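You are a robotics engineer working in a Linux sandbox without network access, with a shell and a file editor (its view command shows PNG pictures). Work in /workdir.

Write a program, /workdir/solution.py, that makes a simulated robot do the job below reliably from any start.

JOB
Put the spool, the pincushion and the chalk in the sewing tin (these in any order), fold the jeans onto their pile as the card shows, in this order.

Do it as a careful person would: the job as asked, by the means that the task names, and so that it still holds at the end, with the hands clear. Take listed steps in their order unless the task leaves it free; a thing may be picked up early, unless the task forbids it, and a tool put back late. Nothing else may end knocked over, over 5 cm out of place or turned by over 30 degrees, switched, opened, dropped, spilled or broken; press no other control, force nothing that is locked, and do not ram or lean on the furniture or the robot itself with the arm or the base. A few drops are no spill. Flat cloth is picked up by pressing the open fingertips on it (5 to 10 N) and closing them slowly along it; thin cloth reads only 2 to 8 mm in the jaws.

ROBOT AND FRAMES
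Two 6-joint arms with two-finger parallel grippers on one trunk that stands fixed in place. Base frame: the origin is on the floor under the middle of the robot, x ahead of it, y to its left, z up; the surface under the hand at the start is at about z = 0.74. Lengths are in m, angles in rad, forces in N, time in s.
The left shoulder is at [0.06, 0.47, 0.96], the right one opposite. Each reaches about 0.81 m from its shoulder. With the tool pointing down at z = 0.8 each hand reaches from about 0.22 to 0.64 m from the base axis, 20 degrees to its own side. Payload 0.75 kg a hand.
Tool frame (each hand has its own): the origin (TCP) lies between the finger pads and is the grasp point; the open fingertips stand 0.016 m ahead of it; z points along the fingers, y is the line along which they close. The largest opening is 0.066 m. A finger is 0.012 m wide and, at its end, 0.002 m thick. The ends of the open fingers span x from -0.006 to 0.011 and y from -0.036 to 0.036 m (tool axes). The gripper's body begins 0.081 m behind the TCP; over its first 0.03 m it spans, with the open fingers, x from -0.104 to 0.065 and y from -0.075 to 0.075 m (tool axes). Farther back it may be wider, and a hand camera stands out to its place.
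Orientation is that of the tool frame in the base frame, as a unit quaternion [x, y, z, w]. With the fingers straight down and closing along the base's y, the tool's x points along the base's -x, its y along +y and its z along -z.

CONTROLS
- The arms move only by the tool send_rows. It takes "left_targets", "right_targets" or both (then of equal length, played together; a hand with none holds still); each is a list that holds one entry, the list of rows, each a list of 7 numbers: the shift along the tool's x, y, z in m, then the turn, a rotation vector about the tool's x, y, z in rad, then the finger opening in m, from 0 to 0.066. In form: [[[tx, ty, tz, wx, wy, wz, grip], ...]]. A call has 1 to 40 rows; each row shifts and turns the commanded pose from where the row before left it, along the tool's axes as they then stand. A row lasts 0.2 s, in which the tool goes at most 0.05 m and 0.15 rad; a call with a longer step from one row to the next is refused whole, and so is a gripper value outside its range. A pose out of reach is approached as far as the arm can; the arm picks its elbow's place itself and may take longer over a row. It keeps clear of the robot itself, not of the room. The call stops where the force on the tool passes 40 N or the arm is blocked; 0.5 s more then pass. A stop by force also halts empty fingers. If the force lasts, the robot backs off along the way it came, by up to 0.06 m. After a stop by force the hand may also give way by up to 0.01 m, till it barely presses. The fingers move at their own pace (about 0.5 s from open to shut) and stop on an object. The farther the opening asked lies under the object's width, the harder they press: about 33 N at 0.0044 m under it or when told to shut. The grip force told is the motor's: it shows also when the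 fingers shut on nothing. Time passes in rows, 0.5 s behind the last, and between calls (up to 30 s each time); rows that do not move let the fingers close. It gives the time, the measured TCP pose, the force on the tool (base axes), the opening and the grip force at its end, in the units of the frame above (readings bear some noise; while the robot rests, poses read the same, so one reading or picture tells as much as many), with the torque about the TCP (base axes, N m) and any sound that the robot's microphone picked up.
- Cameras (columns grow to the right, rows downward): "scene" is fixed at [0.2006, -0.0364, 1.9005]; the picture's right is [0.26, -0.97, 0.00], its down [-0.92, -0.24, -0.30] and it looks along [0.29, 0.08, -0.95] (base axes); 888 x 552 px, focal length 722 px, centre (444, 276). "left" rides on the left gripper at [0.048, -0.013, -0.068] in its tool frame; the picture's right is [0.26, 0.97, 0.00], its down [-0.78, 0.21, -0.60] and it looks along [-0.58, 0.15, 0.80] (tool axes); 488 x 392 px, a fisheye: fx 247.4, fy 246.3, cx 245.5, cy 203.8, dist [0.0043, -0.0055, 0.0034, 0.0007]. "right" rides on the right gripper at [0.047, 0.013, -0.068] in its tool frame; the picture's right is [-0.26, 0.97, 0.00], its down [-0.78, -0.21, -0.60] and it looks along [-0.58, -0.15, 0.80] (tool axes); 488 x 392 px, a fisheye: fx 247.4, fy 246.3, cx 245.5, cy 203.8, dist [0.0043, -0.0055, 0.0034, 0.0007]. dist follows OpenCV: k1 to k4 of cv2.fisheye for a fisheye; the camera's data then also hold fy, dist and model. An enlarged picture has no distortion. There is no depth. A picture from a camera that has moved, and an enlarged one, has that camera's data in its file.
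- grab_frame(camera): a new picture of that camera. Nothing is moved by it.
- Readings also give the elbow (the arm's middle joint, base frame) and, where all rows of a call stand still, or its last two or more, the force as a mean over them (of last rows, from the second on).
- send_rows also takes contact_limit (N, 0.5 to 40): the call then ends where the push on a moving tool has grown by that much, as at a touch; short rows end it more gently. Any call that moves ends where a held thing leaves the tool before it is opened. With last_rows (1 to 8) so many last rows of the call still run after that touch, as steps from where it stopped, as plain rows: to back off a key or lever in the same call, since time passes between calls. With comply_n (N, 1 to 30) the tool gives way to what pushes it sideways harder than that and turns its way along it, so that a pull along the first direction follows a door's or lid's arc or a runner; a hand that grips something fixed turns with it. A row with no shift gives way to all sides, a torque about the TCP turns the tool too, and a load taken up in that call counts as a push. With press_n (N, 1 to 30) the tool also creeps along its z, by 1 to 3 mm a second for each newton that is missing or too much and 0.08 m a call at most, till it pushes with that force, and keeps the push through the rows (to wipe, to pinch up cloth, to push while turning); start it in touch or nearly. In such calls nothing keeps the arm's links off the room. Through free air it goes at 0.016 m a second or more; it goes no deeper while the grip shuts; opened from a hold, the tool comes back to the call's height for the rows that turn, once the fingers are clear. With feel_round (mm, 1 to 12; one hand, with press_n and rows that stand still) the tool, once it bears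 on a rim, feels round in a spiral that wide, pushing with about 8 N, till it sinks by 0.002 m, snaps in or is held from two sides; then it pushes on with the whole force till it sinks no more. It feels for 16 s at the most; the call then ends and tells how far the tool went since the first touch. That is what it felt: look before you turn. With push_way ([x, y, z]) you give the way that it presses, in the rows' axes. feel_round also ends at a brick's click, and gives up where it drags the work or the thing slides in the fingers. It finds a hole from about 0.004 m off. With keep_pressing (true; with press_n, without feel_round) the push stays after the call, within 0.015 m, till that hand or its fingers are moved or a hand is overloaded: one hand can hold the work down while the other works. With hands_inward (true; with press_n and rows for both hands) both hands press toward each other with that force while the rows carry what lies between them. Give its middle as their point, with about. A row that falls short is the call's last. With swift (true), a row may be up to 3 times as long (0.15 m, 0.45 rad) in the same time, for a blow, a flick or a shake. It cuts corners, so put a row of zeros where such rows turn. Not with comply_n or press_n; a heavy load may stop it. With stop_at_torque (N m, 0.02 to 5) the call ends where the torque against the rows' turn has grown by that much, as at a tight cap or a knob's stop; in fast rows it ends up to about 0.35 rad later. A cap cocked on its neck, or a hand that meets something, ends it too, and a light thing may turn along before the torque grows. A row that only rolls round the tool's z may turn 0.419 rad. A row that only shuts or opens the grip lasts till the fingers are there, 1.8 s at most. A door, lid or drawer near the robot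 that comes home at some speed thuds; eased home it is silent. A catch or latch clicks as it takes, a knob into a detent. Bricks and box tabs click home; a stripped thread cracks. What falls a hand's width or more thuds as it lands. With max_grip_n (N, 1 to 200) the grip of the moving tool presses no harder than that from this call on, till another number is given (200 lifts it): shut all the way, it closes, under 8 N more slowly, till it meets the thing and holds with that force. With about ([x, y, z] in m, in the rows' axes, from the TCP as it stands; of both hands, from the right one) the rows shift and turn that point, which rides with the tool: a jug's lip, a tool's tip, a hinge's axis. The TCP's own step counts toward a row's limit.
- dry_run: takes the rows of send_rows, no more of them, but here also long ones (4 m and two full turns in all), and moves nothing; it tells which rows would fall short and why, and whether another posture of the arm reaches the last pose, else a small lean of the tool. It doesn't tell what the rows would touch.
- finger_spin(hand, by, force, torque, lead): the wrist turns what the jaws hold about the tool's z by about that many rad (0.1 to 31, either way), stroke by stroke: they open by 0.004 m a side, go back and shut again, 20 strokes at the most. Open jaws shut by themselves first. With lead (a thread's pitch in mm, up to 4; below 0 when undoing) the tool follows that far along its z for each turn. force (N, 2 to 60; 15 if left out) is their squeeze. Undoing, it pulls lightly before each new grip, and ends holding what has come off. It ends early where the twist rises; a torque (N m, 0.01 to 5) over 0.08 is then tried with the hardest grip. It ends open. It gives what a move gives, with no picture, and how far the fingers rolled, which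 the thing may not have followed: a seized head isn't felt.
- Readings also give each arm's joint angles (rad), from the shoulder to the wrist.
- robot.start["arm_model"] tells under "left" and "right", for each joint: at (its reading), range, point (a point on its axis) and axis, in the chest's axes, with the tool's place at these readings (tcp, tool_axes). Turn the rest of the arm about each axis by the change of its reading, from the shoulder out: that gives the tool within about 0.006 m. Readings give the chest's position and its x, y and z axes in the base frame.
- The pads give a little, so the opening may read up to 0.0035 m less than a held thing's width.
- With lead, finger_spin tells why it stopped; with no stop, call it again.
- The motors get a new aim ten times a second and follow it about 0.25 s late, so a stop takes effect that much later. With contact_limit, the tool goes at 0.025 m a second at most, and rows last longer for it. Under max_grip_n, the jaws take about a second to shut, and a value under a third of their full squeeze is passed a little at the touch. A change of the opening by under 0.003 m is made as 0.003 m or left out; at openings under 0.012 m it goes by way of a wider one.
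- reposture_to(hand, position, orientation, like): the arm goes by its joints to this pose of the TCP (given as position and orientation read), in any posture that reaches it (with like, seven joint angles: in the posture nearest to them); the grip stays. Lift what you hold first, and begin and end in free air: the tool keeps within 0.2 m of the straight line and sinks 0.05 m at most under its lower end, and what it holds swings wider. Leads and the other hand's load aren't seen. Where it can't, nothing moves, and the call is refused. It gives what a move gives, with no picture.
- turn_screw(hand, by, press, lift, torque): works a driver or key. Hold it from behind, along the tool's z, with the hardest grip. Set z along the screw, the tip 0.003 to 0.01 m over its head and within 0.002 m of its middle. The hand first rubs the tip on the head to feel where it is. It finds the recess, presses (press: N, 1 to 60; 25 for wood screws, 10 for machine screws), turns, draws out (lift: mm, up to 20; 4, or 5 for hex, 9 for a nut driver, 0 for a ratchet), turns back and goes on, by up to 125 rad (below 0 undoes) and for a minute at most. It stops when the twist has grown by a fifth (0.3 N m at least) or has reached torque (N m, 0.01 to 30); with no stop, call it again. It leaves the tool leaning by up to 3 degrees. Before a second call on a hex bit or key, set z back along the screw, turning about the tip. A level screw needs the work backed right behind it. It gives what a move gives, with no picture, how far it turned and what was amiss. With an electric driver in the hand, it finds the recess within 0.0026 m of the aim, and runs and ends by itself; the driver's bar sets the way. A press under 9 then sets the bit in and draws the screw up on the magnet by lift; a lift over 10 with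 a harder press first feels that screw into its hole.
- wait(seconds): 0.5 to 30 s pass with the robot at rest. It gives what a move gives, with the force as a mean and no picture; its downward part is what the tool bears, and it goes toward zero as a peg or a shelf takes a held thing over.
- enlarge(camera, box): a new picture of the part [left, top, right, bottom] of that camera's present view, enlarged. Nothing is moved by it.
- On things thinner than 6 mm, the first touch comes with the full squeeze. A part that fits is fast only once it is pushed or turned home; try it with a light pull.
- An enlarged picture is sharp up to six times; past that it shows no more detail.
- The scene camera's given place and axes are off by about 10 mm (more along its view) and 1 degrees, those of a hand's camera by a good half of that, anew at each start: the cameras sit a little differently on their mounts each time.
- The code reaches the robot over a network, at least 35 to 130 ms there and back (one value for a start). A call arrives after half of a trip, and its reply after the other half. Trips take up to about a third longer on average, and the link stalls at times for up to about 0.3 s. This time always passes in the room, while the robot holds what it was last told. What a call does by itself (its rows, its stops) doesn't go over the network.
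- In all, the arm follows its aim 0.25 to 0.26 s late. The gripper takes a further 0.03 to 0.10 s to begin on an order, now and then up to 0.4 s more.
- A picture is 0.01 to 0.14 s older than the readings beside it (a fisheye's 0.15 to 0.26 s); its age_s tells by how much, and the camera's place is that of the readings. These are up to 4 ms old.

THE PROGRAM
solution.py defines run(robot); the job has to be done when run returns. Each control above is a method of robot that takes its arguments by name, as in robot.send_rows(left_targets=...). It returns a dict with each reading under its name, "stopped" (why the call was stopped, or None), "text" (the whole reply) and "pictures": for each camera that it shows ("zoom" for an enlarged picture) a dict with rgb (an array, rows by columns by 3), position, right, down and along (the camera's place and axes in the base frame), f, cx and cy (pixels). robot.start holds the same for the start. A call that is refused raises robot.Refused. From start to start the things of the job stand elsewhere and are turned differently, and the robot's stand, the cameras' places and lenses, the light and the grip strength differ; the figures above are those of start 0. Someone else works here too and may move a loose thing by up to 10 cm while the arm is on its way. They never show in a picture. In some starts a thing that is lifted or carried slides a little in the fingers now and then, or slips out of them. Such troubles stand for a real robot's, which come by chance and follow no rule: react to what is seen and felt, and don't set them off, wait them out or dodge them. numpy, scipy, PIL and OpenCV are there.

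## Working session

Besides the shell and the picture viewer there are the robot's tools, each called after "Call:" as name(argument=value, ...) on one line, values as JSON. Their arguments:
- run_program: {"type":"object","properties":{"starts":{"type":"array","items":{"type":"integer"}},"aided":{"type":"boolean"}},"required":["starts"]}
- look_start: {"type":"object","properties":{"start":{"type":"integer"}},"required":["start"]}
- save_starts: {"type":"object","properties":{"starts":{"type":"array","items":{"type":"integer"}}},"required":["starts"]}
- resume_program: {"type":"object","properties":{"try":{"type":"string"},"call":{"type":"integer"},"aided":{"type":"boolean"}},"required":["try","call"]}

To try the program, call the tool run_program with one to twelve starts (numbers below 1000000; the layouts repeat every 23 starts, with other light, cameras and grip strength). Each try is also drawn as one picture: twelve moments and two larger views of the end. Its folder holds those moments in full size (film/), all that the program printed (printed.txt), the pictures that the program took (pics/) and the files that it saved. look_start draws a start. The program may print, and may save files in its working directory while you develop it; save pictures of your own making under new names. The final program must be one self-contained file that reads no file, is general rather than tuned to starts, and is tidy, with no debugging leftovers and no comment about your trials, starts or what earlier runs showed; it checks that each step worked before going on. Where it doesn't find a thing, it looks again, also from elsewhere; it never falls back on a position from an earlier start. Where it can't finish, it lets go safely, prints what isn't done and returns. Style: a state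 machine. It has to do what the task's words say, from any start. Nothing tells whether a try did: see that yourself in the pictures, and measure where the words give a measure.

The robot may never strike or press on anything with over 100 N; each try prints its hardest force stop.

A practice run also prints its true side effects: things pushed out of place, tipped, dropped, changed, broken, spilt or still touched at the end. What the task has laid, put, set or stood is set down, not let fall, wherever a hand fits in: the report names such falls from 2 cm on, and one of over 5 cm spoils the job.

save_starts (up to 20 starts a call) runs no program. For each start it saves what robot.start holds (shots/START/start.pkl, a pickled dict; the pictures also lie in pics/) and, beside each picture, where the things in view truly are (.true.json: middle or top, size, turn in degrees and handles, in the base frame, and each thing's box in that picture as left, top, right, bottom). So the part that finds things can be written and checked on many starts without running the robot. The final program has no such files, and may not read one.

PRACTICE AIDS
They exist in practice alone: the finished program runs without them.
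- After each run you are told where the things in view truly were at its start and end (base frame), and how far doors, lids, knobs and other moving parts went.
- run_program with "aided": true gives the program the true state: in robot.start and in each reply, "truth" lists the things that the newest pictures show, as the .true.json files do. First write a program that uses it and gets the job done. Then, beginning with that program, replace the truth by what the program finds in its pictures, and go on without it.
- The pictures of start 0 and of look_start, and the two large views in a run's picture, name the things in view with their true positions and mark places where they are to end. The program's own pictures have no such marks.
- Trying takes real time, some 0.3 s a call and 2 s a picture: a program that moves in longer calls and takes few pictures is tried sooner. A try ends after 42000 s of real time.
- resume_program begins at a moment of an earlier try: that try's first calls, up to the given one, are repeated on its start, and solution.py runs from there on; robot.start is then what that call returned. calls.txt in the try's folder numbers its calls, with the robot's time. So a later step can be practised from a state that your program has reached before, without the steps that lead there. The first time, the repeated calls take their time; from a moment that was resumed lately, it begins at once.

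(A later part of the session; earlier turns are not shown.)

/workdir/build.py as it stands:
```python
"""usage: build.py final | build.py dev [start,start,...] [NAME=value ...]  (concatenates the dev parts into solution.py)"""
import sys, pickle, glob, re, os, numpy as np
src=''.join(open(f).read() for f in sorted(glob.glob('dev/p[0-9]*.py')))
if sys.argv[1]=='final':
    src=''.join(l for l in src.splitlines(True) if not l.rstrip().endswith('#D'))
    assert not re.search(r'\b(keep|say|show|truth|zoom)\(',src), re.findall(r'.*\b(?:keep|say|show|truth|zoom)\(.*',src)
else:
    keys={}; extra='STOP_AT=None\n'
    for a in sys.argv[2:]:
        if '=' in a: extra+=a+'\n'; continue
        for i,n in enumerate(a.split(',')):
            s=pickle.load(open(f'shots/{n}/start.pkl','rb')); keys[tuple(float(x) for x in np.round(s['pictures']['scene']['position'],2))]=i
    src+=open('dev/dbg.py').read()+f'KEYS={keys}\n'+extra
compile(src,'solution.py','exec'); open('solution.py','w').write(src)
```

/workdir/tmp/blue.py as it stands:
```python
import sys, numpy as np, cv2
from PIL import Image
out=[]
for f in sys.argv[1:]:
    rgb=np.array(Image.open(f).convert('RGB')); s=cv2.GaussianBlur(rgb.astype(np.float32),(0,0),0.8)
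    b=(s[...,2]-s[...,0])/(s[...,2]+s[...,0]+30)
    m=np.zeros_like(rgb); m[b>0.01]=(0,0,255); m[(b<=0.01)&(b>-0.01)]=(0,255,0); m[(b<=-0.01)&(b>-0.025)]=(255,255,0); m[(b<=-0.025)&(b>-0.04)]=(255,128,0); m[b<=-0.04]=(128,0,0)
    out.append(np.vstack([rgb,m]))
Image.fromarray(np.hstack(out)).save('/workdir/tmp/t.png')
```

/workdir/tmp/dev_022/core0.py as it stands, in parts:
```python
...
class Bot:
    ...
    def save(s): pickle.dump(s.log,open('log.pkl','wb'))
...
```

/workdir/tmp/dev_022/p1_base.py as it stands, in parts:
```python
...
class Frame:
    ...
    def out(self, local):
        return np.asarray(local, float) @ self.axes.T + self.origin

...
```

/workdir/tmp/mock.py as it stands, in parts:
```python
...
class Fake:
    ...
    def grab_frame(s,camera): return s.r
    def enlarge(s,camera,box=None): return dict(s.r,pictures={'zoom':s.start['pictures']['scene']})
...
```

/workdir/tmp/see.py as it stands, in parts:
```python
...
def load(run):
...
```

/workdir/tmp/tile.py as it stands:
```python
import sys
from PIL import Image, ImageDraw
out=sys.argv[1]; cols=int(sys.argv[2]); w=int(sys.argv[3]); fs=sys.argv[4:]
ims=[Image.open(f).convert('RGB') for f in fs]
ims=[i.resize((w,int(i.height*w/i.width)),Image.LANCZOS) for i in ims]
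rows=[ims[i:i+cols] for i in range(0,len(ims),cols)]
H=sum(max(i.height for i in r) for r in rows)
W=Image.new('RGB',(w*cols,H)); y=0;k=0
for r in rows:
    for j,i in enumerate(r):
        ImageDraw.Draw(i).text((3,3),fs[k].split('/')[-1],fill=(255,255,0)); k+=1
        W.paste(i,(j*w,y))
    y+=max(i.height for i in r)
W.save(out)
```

View /workdir/tmp/t.png

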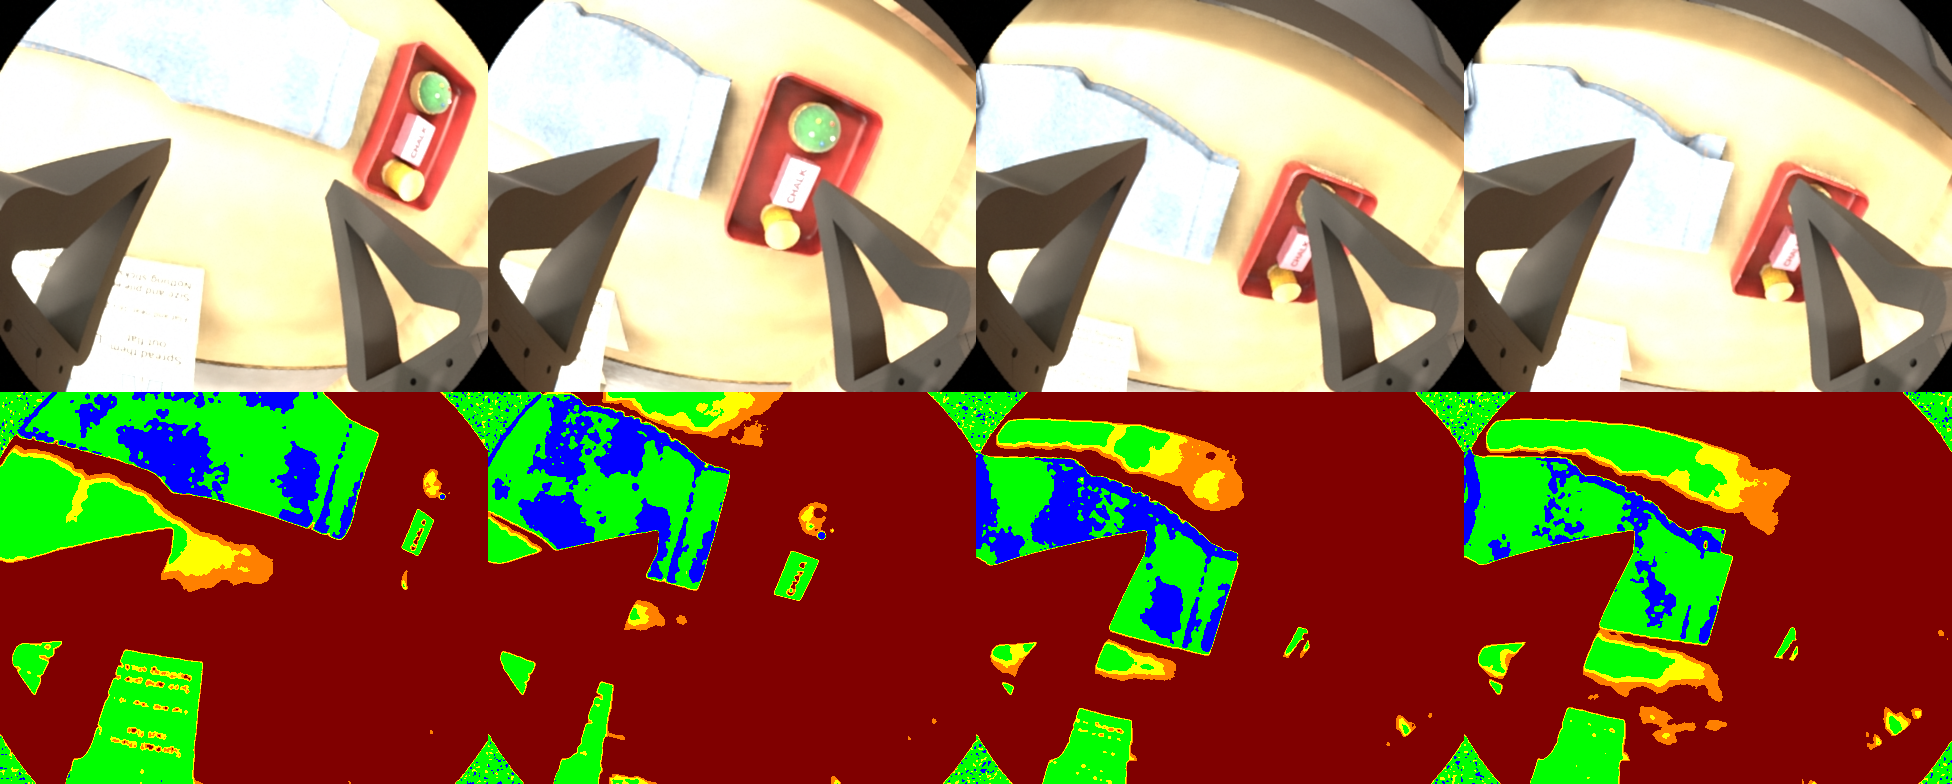

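```bash
cd /workdir && ls runs/022_start203/pics | grep png | tail -45 | tr '\n' ' '; ls runs/022_start203/film; cd runs/022_start203/pics && python3 ../../../tmp/tile.py /workdir/tmp/t.png 5 390 $(ls | grep png | tail -30)
```

```text
035_left.png 037_left.png 040_left.png 053_left.png 055_left.png 068_left.png 079_left.png 095_left.png 097_left.png 101_left.png 111_left.png 121_left.png 123_left.png 127_right.png 149_left.png 158_left.png 160_left.png 170_left.png 173_left.png 175_left.png 176_right.png 178_left.png 179_right.png 185_left.png 186_right.png 192_left.png 193_right.png 195_right.png 196_left.png 202_left.png 209_right.png 210_left.png 217_right.png 224_left.png 225_right.png 227_left.png 228_right.png 231_right.png 233_right.png 235_right.png 237_right.png 252_right.png 255_right.png 257_right.png 259_right.png 00_0s.png
01_20s.png
02_45s.png
03_62s.png
04_81s.png
05_98s.png
06_126s.png
07_148s.png
08_175s.png
09_208s.png
10_262s.png
11_296s.png
```

View /workdir/tmp/t.png

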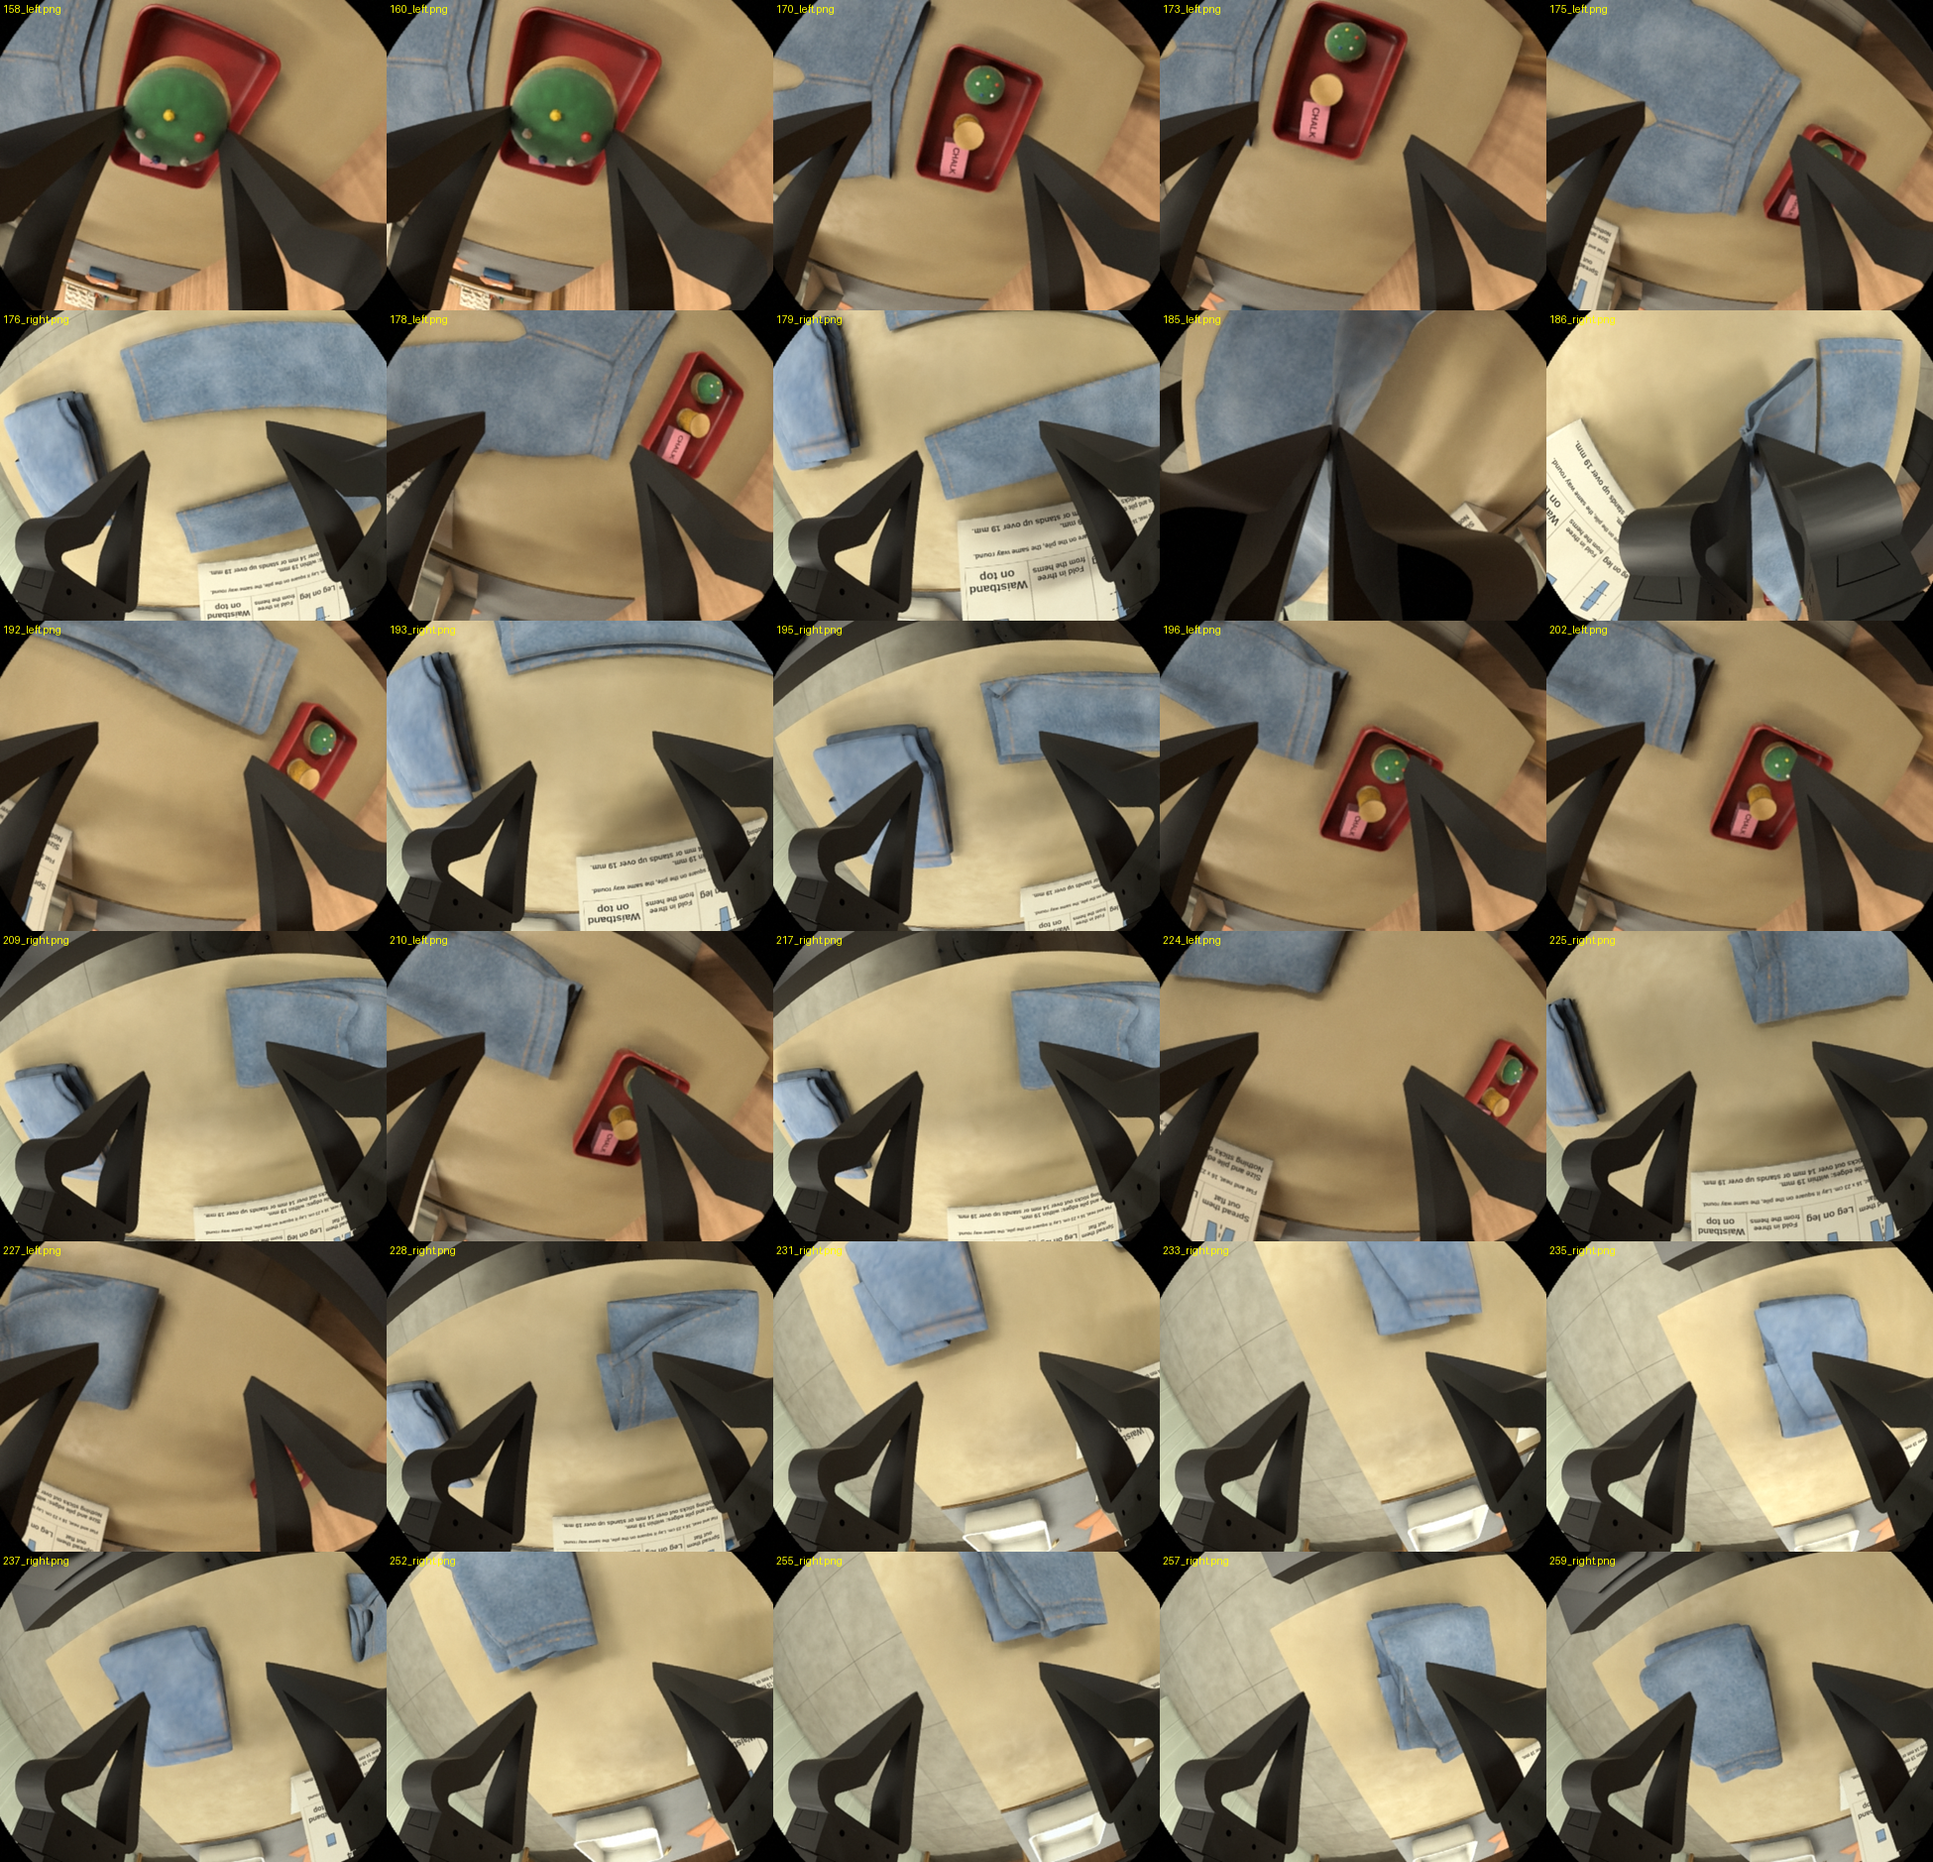

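```bash
cd /workdir && cat > tmp/crop.py <<'E'
import sys
from PIL import Image, ImageDraw
# crop.py cols scale file:l,t,r,b ...
cols=int(sys.argv[1]); W=int(sys.argv[2]); ims=[]
for a in sys.argv[3:]:
    f,b=a.split(':'); b=[int(x) for x in b.split(',')]
    im=Image.open(f).convert('RGB').crop(b); im=im.resize((W,int(W*im.height/im.width)),Image.BICUBIC); ImageDraw.Draw(im).text((3,3),f[-30:],fill=(255,255,0)); ims.append(im)
H=max(i.height for i in ims); out=Image.new('RGB',(W*cols,H*((len(ims)+cols-1)//cols)))
for k,i in enumerate(ims): out.paste(i,(k%cols*W,k//cols*H))
out.save('/workdir/tmp/t.png')
E
P=runs/022_start203/pics; python3 tmp/crop.py 3 600 $P/185_left.png:100,0,400,240 $P/192_left.png:150,0,400,200 $P/196_left.png:50,0,300,200 $P/210_left.png:50,0,300,200 $P/228_right.png:238,30,488,230 $P/227_left.png:0,30,250,230 $P/252_right.png:50,0,300,200 $P/255_right.png:200,0,450,200 $P/257_right.png:220,50,470,280
```

```text
(no output)
```

View /workdir/tmp/t.png

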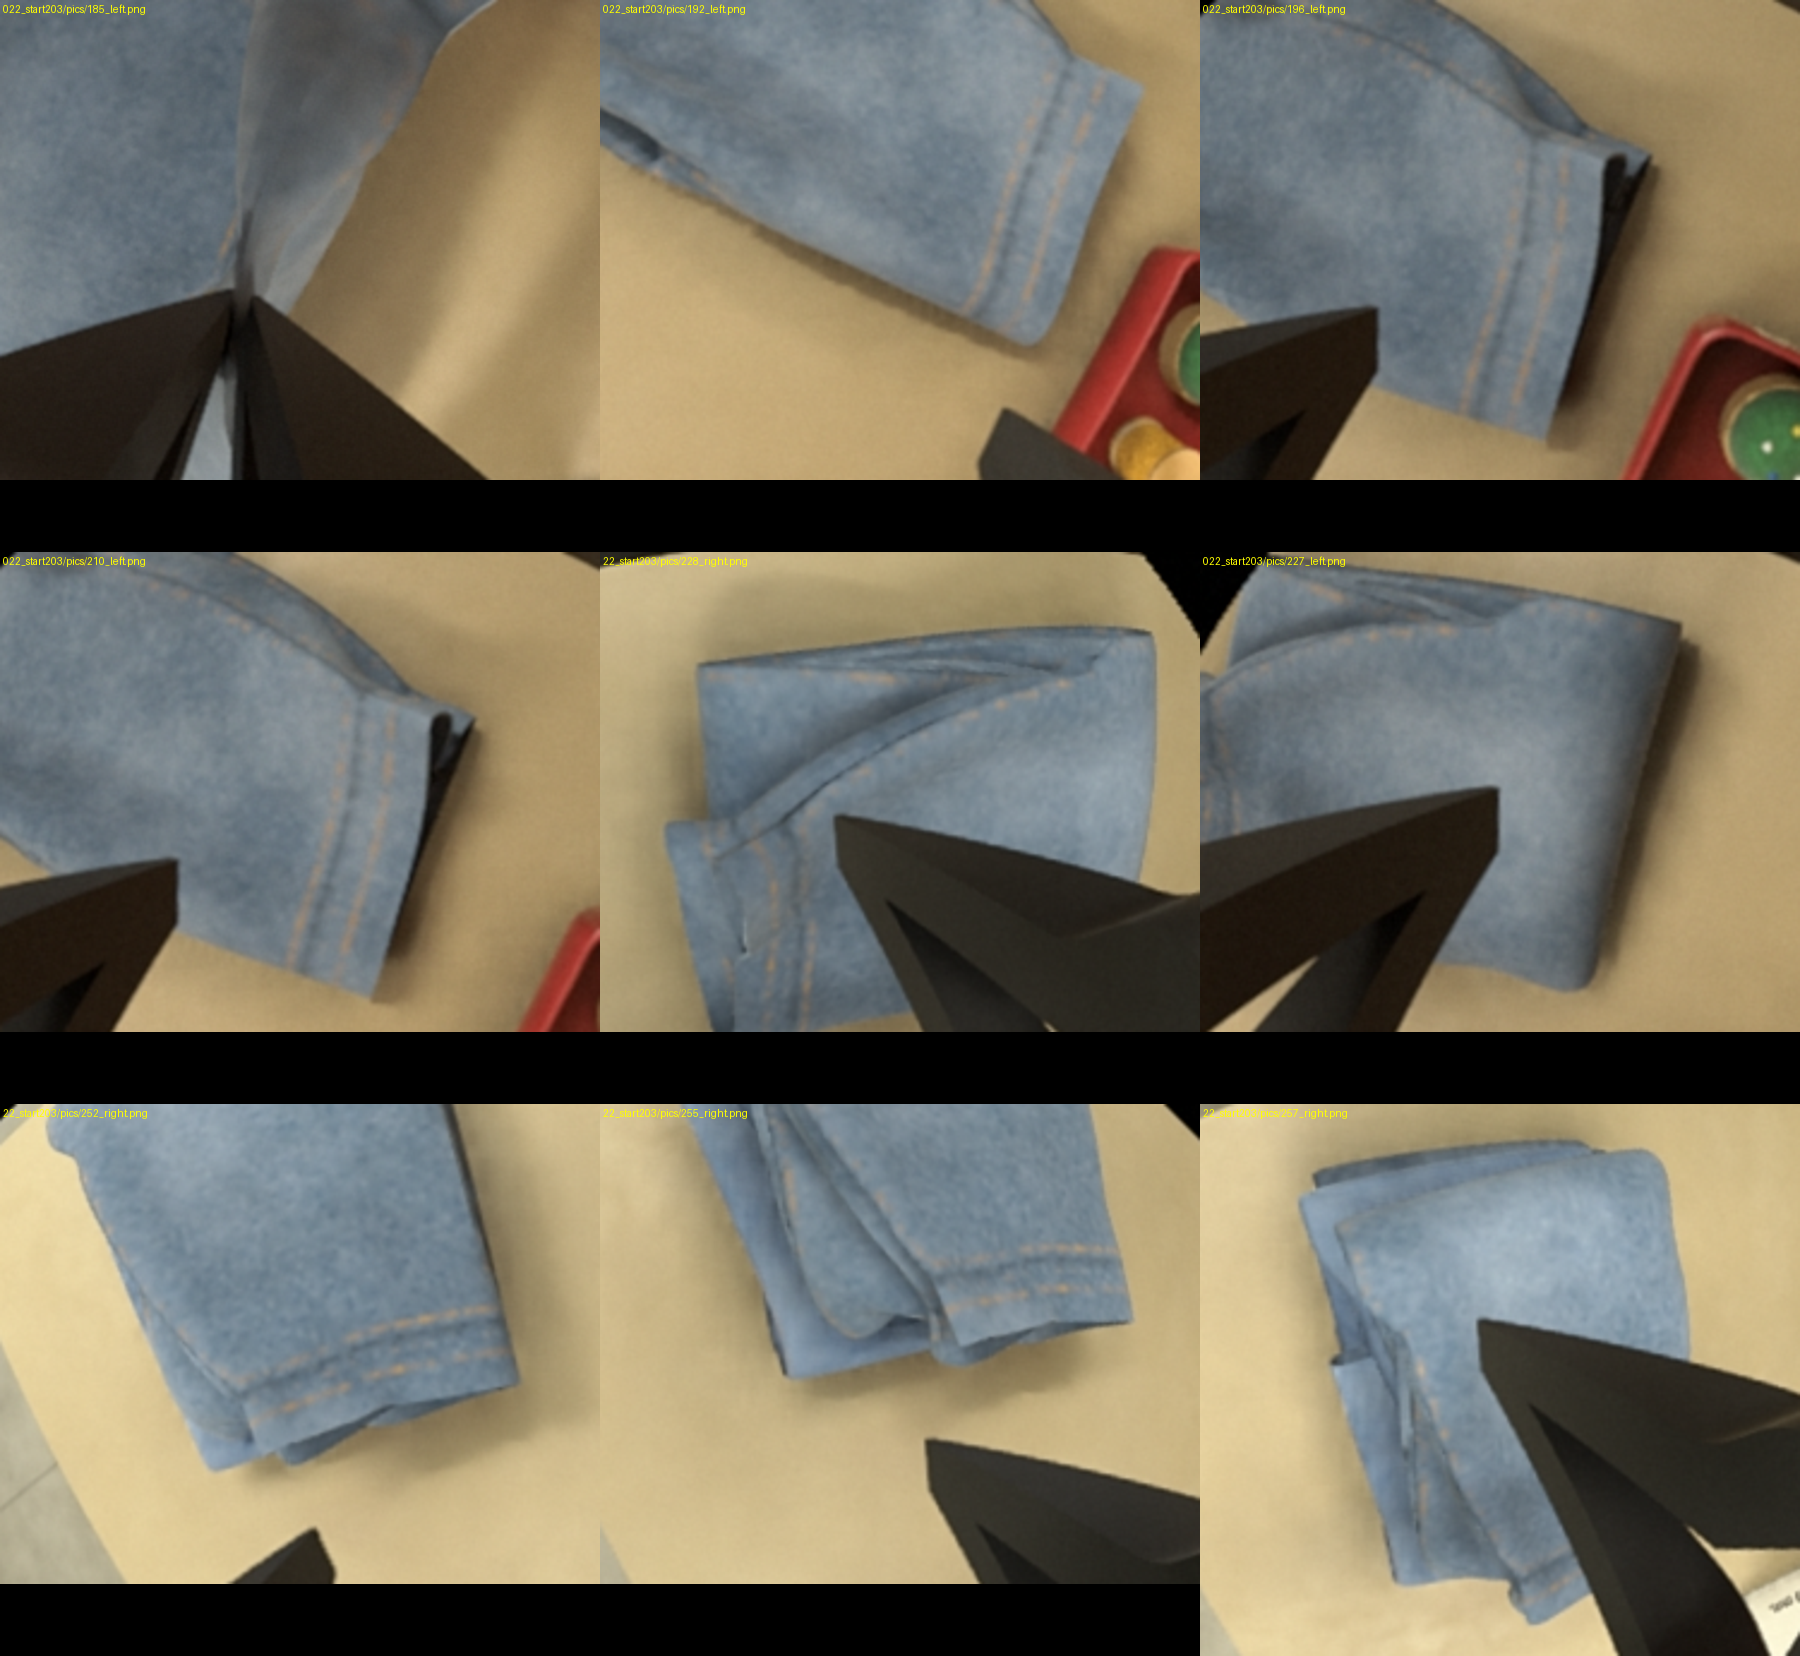

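```bash
cd /workdir && cat > tmp/waists.py <<'E'
import sys, glob, pickle, numpy as np, re, os, json
from PIL import Image, ImageDraw
ims=[]
for run in sys.argv[1:]:
  for d in sorted(glob.glob(f'runs/{run}_start*'), key=lambda s:int(s.split('start')[1])):
    if os.path.exists(d+'/pics.pkl'):
        P,_=pickle.load(open(d+'/pics.pkl','rb')); e=[p for t,p in P if t=='end']
        if len(e)<2: continue
        rgb=e[1]['rgb']
    else:
        fs=sorted(f for f in os.listdir(d+'/pics') if f.endswith('png'))
        k=[i for i in range(len(fs)-1) if 'right' in fs[i] and 'left' in fs[i+1] and int(fs[i+1][:3])==int(fs[i][:3])+1]
        rgb=np.array(Image.open(d+'/pics/'+fs[k[0]+1]).convert('RGB'))
    im=Image.fromarray(rgb[0:220,70:330]).resize((240,203)); ImageDraw.Draw(im).text((3,3),d[5:],fill=(255,0,0)); ims.append(im)
cols=8; out=Image.new('RGB',(240*cols,203*((len(ims)+cols-1)//cols)))
for k,i in enumerate(ims): out.paste(i,(k%cols*240,k//cols*203))
out.save('tmp/t.png')
E
python3 tmp/waists.py 014 015 019 022
```

```text
(no output)
```

View /workdir/tmp/t.png

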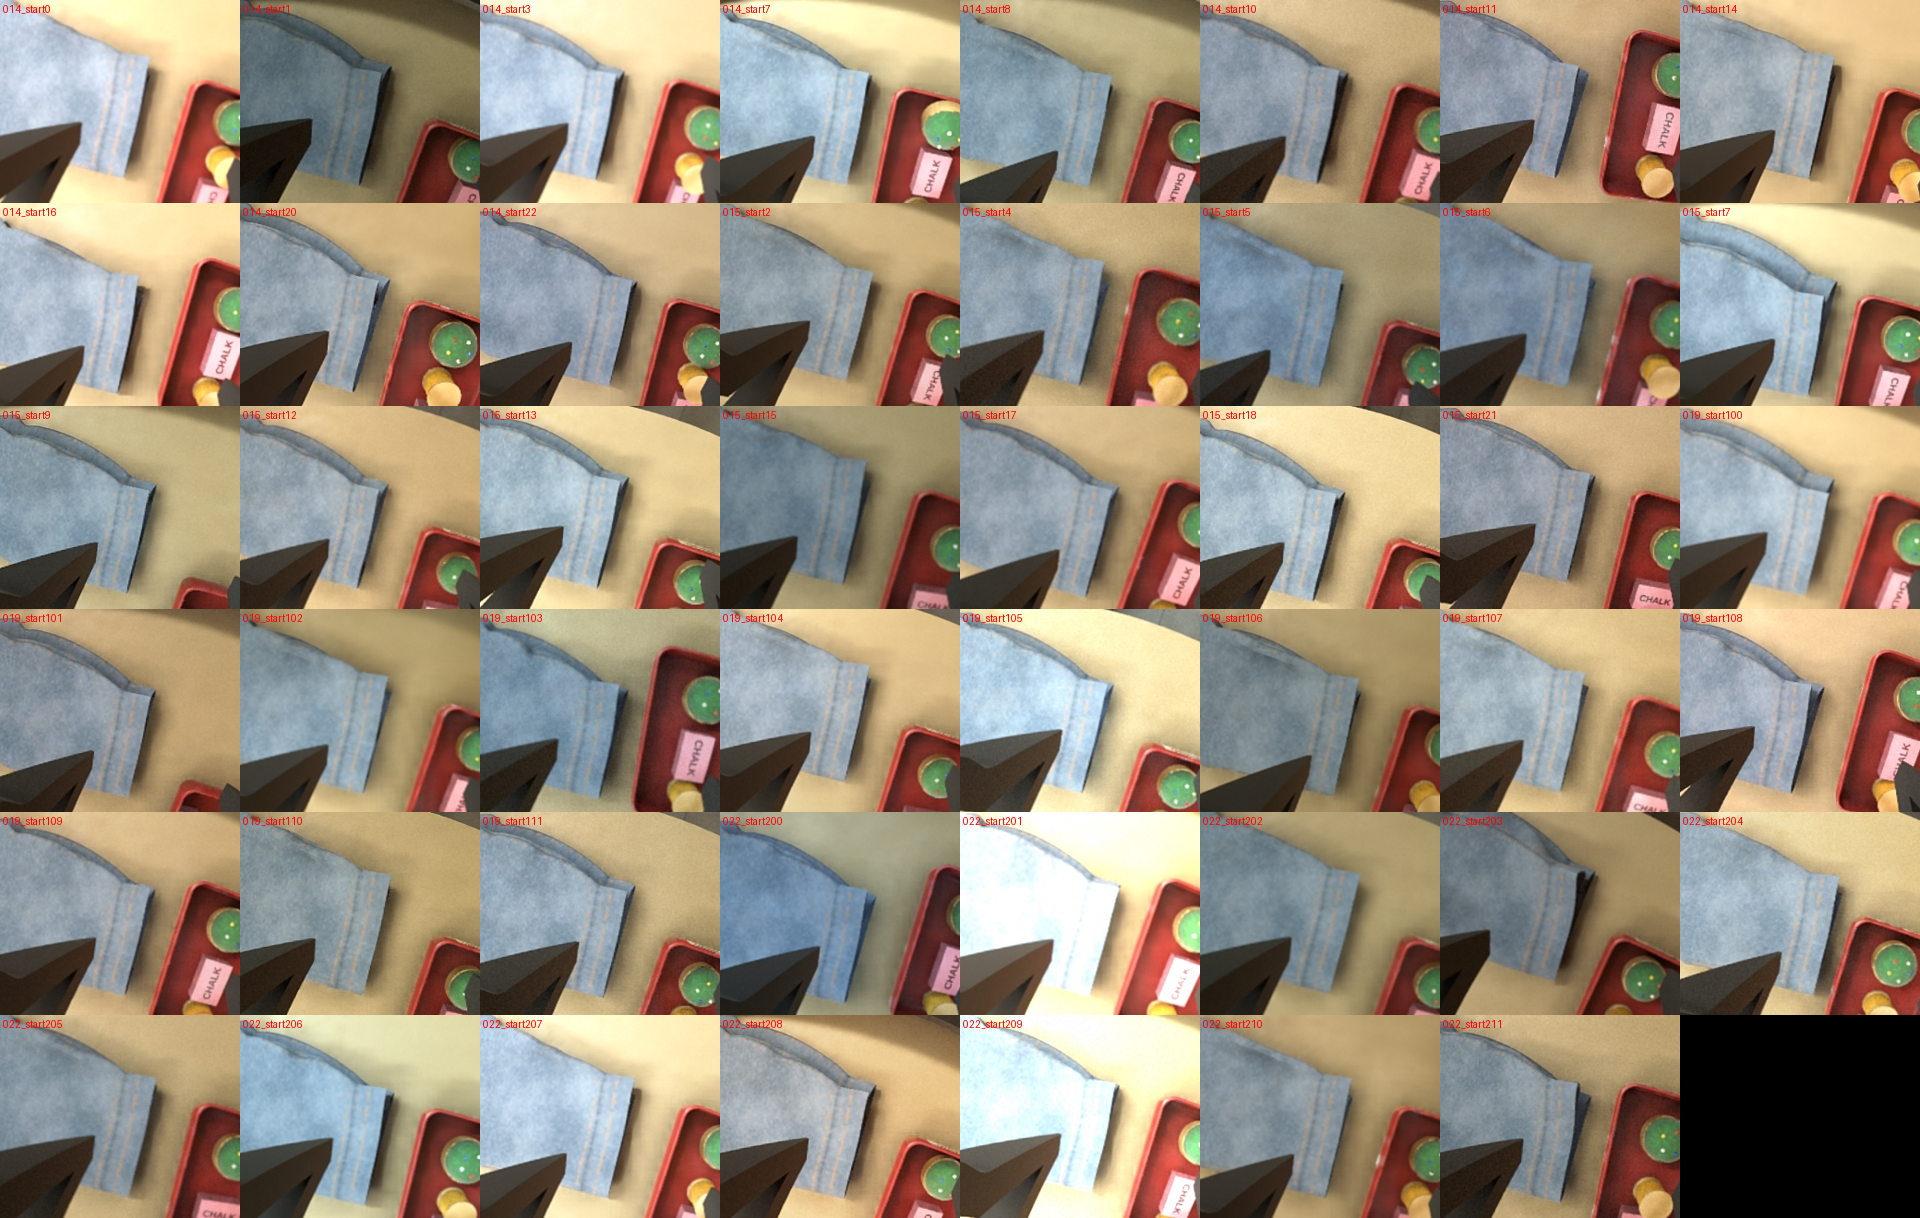

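```bash
cd /workdir && tail -85 runs/022_start203/calls.txt | tr '\n' ';' ; cat tmp/resume.py; grep -h -E "^(near|press|pinch|Lapex|Ldown|open|   shift|   held)" runs/019_start111/log.txt | head -16
```

```text
141 180.4 s send_rows;142 182.0 s send_rows;143 183.4 s send_rows;144 183.5 s grab_frame;145 184.7 s send_rows;146 184.8 s grab_frame;147 187.4 s send_rows;148 187.4 s grab_frame;149 187.6 s grab_frame;150 189.2 s send_rows;151 189.2 s grab_frame;152 189.3 s grab_frame;153 193.1 s send_rows;154 194.5 s send_rows;155 196.9 s send_rows;156 199.1 s send_rows;157 199.2 s grab_frame;158 199.3 s grab_frame;159 201.3 s send_rows;160 202.1 s send_rows;161 203.9 s send_rows;162 207.9 s send_rows;163 208.0 s grab_frame;164 208.1 s grab_frame;165 209.9 s send_rows;166 209.9 s grab_frame;167 210.0 s grab_frame;168 211.8 s send_rows;169 213.2 s send_rows;170 215.6 s send_rows;171 216.6 s send_rows;172 218.0 s send_rows;173 218.1 s grab_frame;174 219.3 s send_rows;175 221.6 s send_rows;176 222.4 s send_rows;177 224.2 s send_rows;178 226.2 s send_rows;179 226.3 s grab_frame;180 226.3 s grab_frame;181 228.4 s send_rows;182 229.8 s send_rows;183 232.7 s send_rows;184 233.8 s send_rows;185 235.7 s send_rows;186 235.7 s grab_frame;187 238.4 s send_rows;188 239.7 s send_rows;189 241.5 s send_rows;190 243.7 s send_rows;191 245.9 s send_rows;192 246.0 s grab_frame;193 246.1 s grab_frame;194 247.7 s send_rows;195 247.8 s grab_frame;196 247.9 s grab_frame;197 250.4 s send_rows;198 253.0 s send_rows;199 253.1 s grab_frame;200 254.7 s send_rows;201 254.8 s grab_frame;202 256.6 s send_rows;203 256.6 s grab_frame;204 258.4 s send_rows;205 258.5 s grab_frame;206 261.6 s send_rows;207 263.1 s send_rows;208 266.1 s send_rows;209 269.1 s send_rows;210 272.7 s send_rows;211 275.9 s send_rows;212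 277.2 s send_rows;213 279.2 s send_rows;214 282.6 s send_rows;215 285.6 s send_rows;216 287.2 s send_rows;217 288.6 s send_rows;218 288.6 s grab_frame;219 290.4 s send_rows;220 290.5 s grab_frame;221 292.3 s send_rows;222 292.6 s grab_frame;223 294.4 s send_rows;224 294.4 s grab_frame;225 296.1 s send_rows;"""resume.py run_dir experiment.py [NAME=value..]: solution.py that restores the calibration of that run and runs the experiment's go(job)"""
import sys,pickle,glob,subprocess,numpy as np
subprocess.run(['python3','build.py','dev',*sys.argv[3:]],check=True)
_,extra=pickle.load(open(f'runs/{sys.argv[1]}/pics.pkl','rb'))
L=lambda x:np.asarray(x).tolist()
cal={h:(L(e),L(m[0]),L(m[1])) for h,(e,m) in extra['cal'].items()}
src=open('solution.py').read()+f'''
CAL={cal}; JF={(L(extra['J'][0]),extra['J'][1])}; PF={(L(extra['P'][0]),extra['P'][1])}
def run(robot):
    robot = Tap(robot); robot.start = dict(robot.start)
    robot.start['pictures'] = {{c: robot.grab_frame(camera=c)['pictures'][c] for c in ('left', 'right', 'scene')}}
    job = Job(robot); job.jeans, job.pile = Frame(*JF), Frame(*PF)
    for h, (e, a, b) in CAL.items():
        job.arms[h].errors, job.arms[h].mount = np.array(e), (np.array(a), np.array(b))
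        if job.body.width(h) < 0.02: job.arms[h].grip = 0.0
    try: go(job)
    except Exception: say('FAILED', traceback.format_exc())
    finally: dev_end(job)
'''+open(sys.argv[2]).read()
open('solution.py','w').write(src)
near      t=155.4/245 l [0.5824 0.2862 0.7479] z=[-0.05 -0.01 -1.  ] F=[2.6, -0.5, 2.4] w=0.0379 g=0.0
near      t=155.4/245 r [ 0.6344 -0.2423  0.747 ] z=[ 0.1   0.26 -0.96] F=[2.8, 0.8, 2.8] w=0.035 g=0.2
press     t=156.8/282 l [0.5824 0.2863 0.7392] z=[-0.04 -0.01 -1.  ] F=[0.1, -0.5, 7.2] w=0.0379 g=0.2
press     t=156.8/282 r [ 0.6351 -0.2403  0.7395] z=[ 0.1   0.26 -0.96] F=[-13.7, -5.0, 8.3] w=0.0353 g=0.1
pinch     t=159.2/339 l [0.5617 0.2818 0.7398] z=[-0.03 -0.02 -1.  ] F=[12.6, -3.3, 9.7] w=0.005 g=8.1
pinch     t=159.2/339 r [ 0.6234 -0.2308  0.741 ] z=[ 0.12  0.27 -0.96] F=[13.5, 2.8, 9.5] w=0.0048 g=3.7
   held [(array([0.5643, 0.2806]), 0), (array([ 0.6199, -0.2316]), -32)]
Lapex     t=161.3/374 l [0.443  0.2671 0.8553] z=[ 0.04 -0.01 -1.  ] F=[8.7, -4.8, -1.4] w=0.0024 g=33.3
Lapex     t=161.3/374 r [ 0.4601 -0.2254  0.8601] z=[ 0.03  0.01 -1.  ] F=[8.9, 6.0, -2.6] w=0.0048 g=4.1
Lapex     JEANS [[-191, 1, 9], [3, 35, 131], [14, 632, 114], [-126, 645, 11], [-2, 645, 3], [-52, 322, 31]] top 0.883 open 0.76
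   shift left 0.0012 held 0.12751465231025244 0.5458544152753793 aim [-0.1223  0.5489]
   shift right -0.0018 held 0.163071503593342 0.03184761705103486 aim [-0.1749  0.0288]
Ldown     t=163.3/407 l [-0.122   0.547   0.7601] z=[ 0. -0. -1.] F=[1.8, -3.3, 2.6] w=0.0024 g=33.6
Ldown     t=163.3/407 r [-0.1761  0.026   0.7622] z=[ 0. -0. -1.] F=[1.9, 4.5, 2.5] w=0.0048 g=4.8
open      t=164.5/428 l [0.3196 0.276  0.7582] z=[-0.  0. -1.] F=[-5.0, 3.7, 1.3] w=0.0324 g=0.1
open      t=164.5/428 r [ 0.2852 -0.2529  0.7581] z=[-0.01 -0.01 -1.  ] F=[-5.1, -3.5, 1.7] w=0.0319 g=0.0
```

```bash
cd /workdir && cp solution.py tmp/final_v2_copy.py && cat > solution.py <<'E'
import numpy as np
from PIL import Image
def run(robot):
    s = robot.start
    print({k: s[k] for k in s if k.startswith('left_') and 'joint' not in k}, s.get('stopped'))
    p = robot.grab_frame(camera='scene')
    pic = p['pictures']['scene']
    print([ (t['own_corners'], t['top_z']) for t in p.get('truth', []) if t['name'] == 'blue jeans'])
    d = np.array(s['left_position']) + (0, 0.04, -0.02) - np.array(pic['position'])
    u, v = pic['cx'] + pic['f'] * d @ pic['right'] / (d @ pic['along']), pic['cy'] + pic['f'] * d @ pic['down'] / (d @ pic['along'])
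    robot.enlarge(camera='scene', box=[int(u - 110), int(v - 80), int(u + 110), int(v + 80)])
    robot.grab_frame(camera='left')
E
grep -h -E "^(pinch|Lapex) +t=\S+ l" runs/01[459]_start*/log.txt | awk '{print $1, $(NF-1), $NF}' | grep -B1 Lapex | grep -v '^--' | paste - - | head -40
```

```text
pinch w=0.0034 g=33.4	Lapex w=0.003 g=32.9
pinch w=0.0067 g=10.7	Lapex w=0.0026 g=33.2
pinch w=0.0044 g=6.5	Lapex w=0.0022 g=33.3
pinch w=0.0059 g=5.8	Lapex w=0.0024 g=33.0
pinch w=0.0038 g=10.0	Lapex w=0.0038 g=10.8
pinch w=0.0034 g=12.1	Lapex w=0.0034 g=13.5
pinch w=0.0042 g=10.9	Lapex w=0.0029 g=6.9
pinch w=0.0043 g=9.6	Lapex w=0.0029 g=5.5
pinch w=0.006 g=5.8	Lapex w=0.0024 g=32.6
pinch w=0.0032 g=30.4	Lapex w=0.0032 g=30.5
pinch w=0.0034 g=25.6	Lapex w=0.0034 g=25.4
pinch w=0.0058 g=5.1	Lapex w=0.0025 g=26.1
pinch w=0.0068 g=8.0	Lapex w=0.0025 g=31.2
pinch w=0.0035 g=28.0	Lapex w=0.0032 g=27.9
pinch w=0.0059 g=9.8	Lapex w=0.0024 g=29.6
pinch w=0.003 g=10.2	Lapex w=0.0029 g=8.9
pinch w=0.004 g=6.6	Lapex w=0.004 g=6.7
pinch w=0.0049 g=4.5	Lapex w=0.0023 g=32.9
pinch w=0.004 g=4.7	Lapex w=0.004 g=4.9
pinch w=0.0039 g=7.1	Lapex w=0.0039 g=8.0
pinch w=0.0044 g=10.5	Lapex w=0.0044 g=10.2
pinch w=0.0041 g=8.0	Lapex w=0.003 g=3.8
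pinch w=0.0037 g=8.8	Lapex w=0.0031 g=6.0
pinch w=0.0026 g=32.8	Lapex w=0.0024 g=33.3
pinch w=0.0043 g=9.3	Lapex w=0.0027 g=5.6
pinch w=0.0034 g=33.2	Lapex w=0.0031 g=33.1
pinch w=0.0049 g=7.6	Lapex w=0.0023 g=33.2
pinch w=0.0035 g=24.1	Lapex w=0.0035 g=24.0
pinch w=0.0044 g=7.8	Lapex w=0.0023 g=32.9
pinch w=0.0034 g=30.1	Lapex w=0.0034 g=30.5
pinch w=0.0038 g=7.3	Lapex w=0.0038 g=7.6
pinch w=0.0024 g=28.1	Lapex w=0.0024 g=28.4
pinch w=0.0026 g=22.0	Lapex w=0.0026 g=22.0
pinch w=0.0034 g=25.3	Lapex w=0.0034 g=24.4
pinch w=0.005 g=8.1	Lapex w=0.0024 g=33.3
```

Call:
resume_program(try="022_start203", call=159, aided=true)

```text
start 203: the program ran to its end; ended at 202 s after 3 calls; force stops 0; side effects: kid jeans is still touched; picture: runs/023_start203/film.png
truly, at the start (base frame, m): spool middle [0.59, 0.405, 0.76], turned -88.0 degrees; sewing tin top [0.43, 0.47, 0.744], turned -90.0 degrees; pincushion middle [0.625, -0.382, 0.757], turned -45.0 degrees; chalk middle [0.549, 0.575, 0.75], turned 96.0 degrees; blue jeans middle [0.442, 0.051, 0.744], its own corners (two of the hem, then the upper outer ends) [[0.268, -0.276, 0.749], [0.643, -0.26, 0.749], [0.556, 0.38, 0.748], [0.305, 0.369, 0.751]], the middle of its top edge [0.429, 0.376, 0.742], 100% lying open; folded jeans middle [0.407, -0.451, 0.779], turned -96.0 degrees; folded jeans middle [0.404, -0.446, 0.753], turned -99.0 degrees; sewing tin middle [0.43, 0.47, 0.757], turned -90.0 degrees
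truly, at the end (base frame, m): spool middle [0.445, 0.463, 0.764], turned -79.0 degrees; sewing tin top [0.435, 0.469, 0.744], turned -89.0 degrees; pincushion middle [0.386, 0.464, 0.761], turned 48.0 degrees; chalk middle [0.49, 0.461, 0.754], turned 8.0 degrees; blue jeans middle [0.335, 0.047, 0.75], its own corners (two of the hem, then the upper outer ends) [[0.267, -0.276, 0.748], [0.291, -0.251, 0.757], [0.326, 0.359, 0.788], [0.305, 0.37, 0.749]], the middle of its top edge [0.427, 0.374, 0.751], 51% lying open; folded jeans middle [0.404, -0.446, 0.753], turned -99.0 degrees; folded jeans middle [0.407, -0.451, 0.779], turned -96.0 degrees; sewing tin middle [0.435, 0.469, 0.757], turned -89.0 degrees
{'left_position': [0.3012, 0.2726, 0.7911], 'left_orientation': [0.749, 0.662, 0.014, -0.009], 'left_ft_force': [1.5, -2.8, 3.1], 'left_wrist_torque': [0.1, 0.12, 0.11], 'left_gripper_width': 0.002, 'left_grip_force': 32.8, 'left_elbow': [0.165, 0.3812, 1.2329]} None
[([[0.267, -0.276, 0.748], [0.291, -0.251, 0.757], [0.326, 0.359, 0.788], [0.305, 0.37, 0.749]], 0.788)]
```

```bash
cd /workdir && ls runs/023_start203 runs/023_start203/pics runs/023_start203/film; cat runs/023_start203/printed.txt; head -c 600 solution.py
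```

```text
runs/023_start203:
calls.txt
film
film.png
pics
printed.txt
solution.py

runs/023_start203/film:
00_0s.png
01_20s.png
02_34s.png
03_51s.png
04_68s.png
05_86s.png
06_98s.png
07_118s.png
08_140s.png
09_165s.png
10_185s.png
11_202s.png

runs/023_start203/pics:
189_scene.json
189_scene.png
190_zoom.json
190_zoom.png
191_left.json
191_left.png
{'left_position': [0.3012, 0.2726, 0.7911], 'left_orientation': [0.749, 0.662, 0.014, -0.009], 'left_ft_force': [1.5, -2.8, 3.1], 'left_wrist_torque': [0.1, 0.12, 0.11], 'left_gripper_width': 0.002, 'left_grip_force': 32.8, 'left_elbow': [0.165, 0.3812, 1.2329]} None
[([[0.267, -0.276, 0.748], [0.291, -0.251, 0.757], [0.326, 0.359, 0.788], [0.305, 0.37, 0.749]], 0.788)]
import numpy as np
from PIL import Image
def run(robot):
    s = robot.start
    print({k: s[k] for k in s if k.startswith('left_') and 'joint' not in k}, s.get('stopped'))
    p = robot.grab_frame(camera='scene')
    pic = p['pictures']['scene']
    print([ (t['own_corners'], t['top_z']) for t in p.get('truth', []) if t['name'] == 'blue jeans'])
    d = np.array(s['left_position']) + (0, 0.04, -0.02) - np.array(pic['position'])
    u, v = pic['cx'] + pic['f'] * d @ pic['right'] / (d @ pic['along']), pic['cy'] + pic['f'] * d @ pic['down'] / (d @ pic['along'])
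    robot.enlarge(camera='scene', 
```

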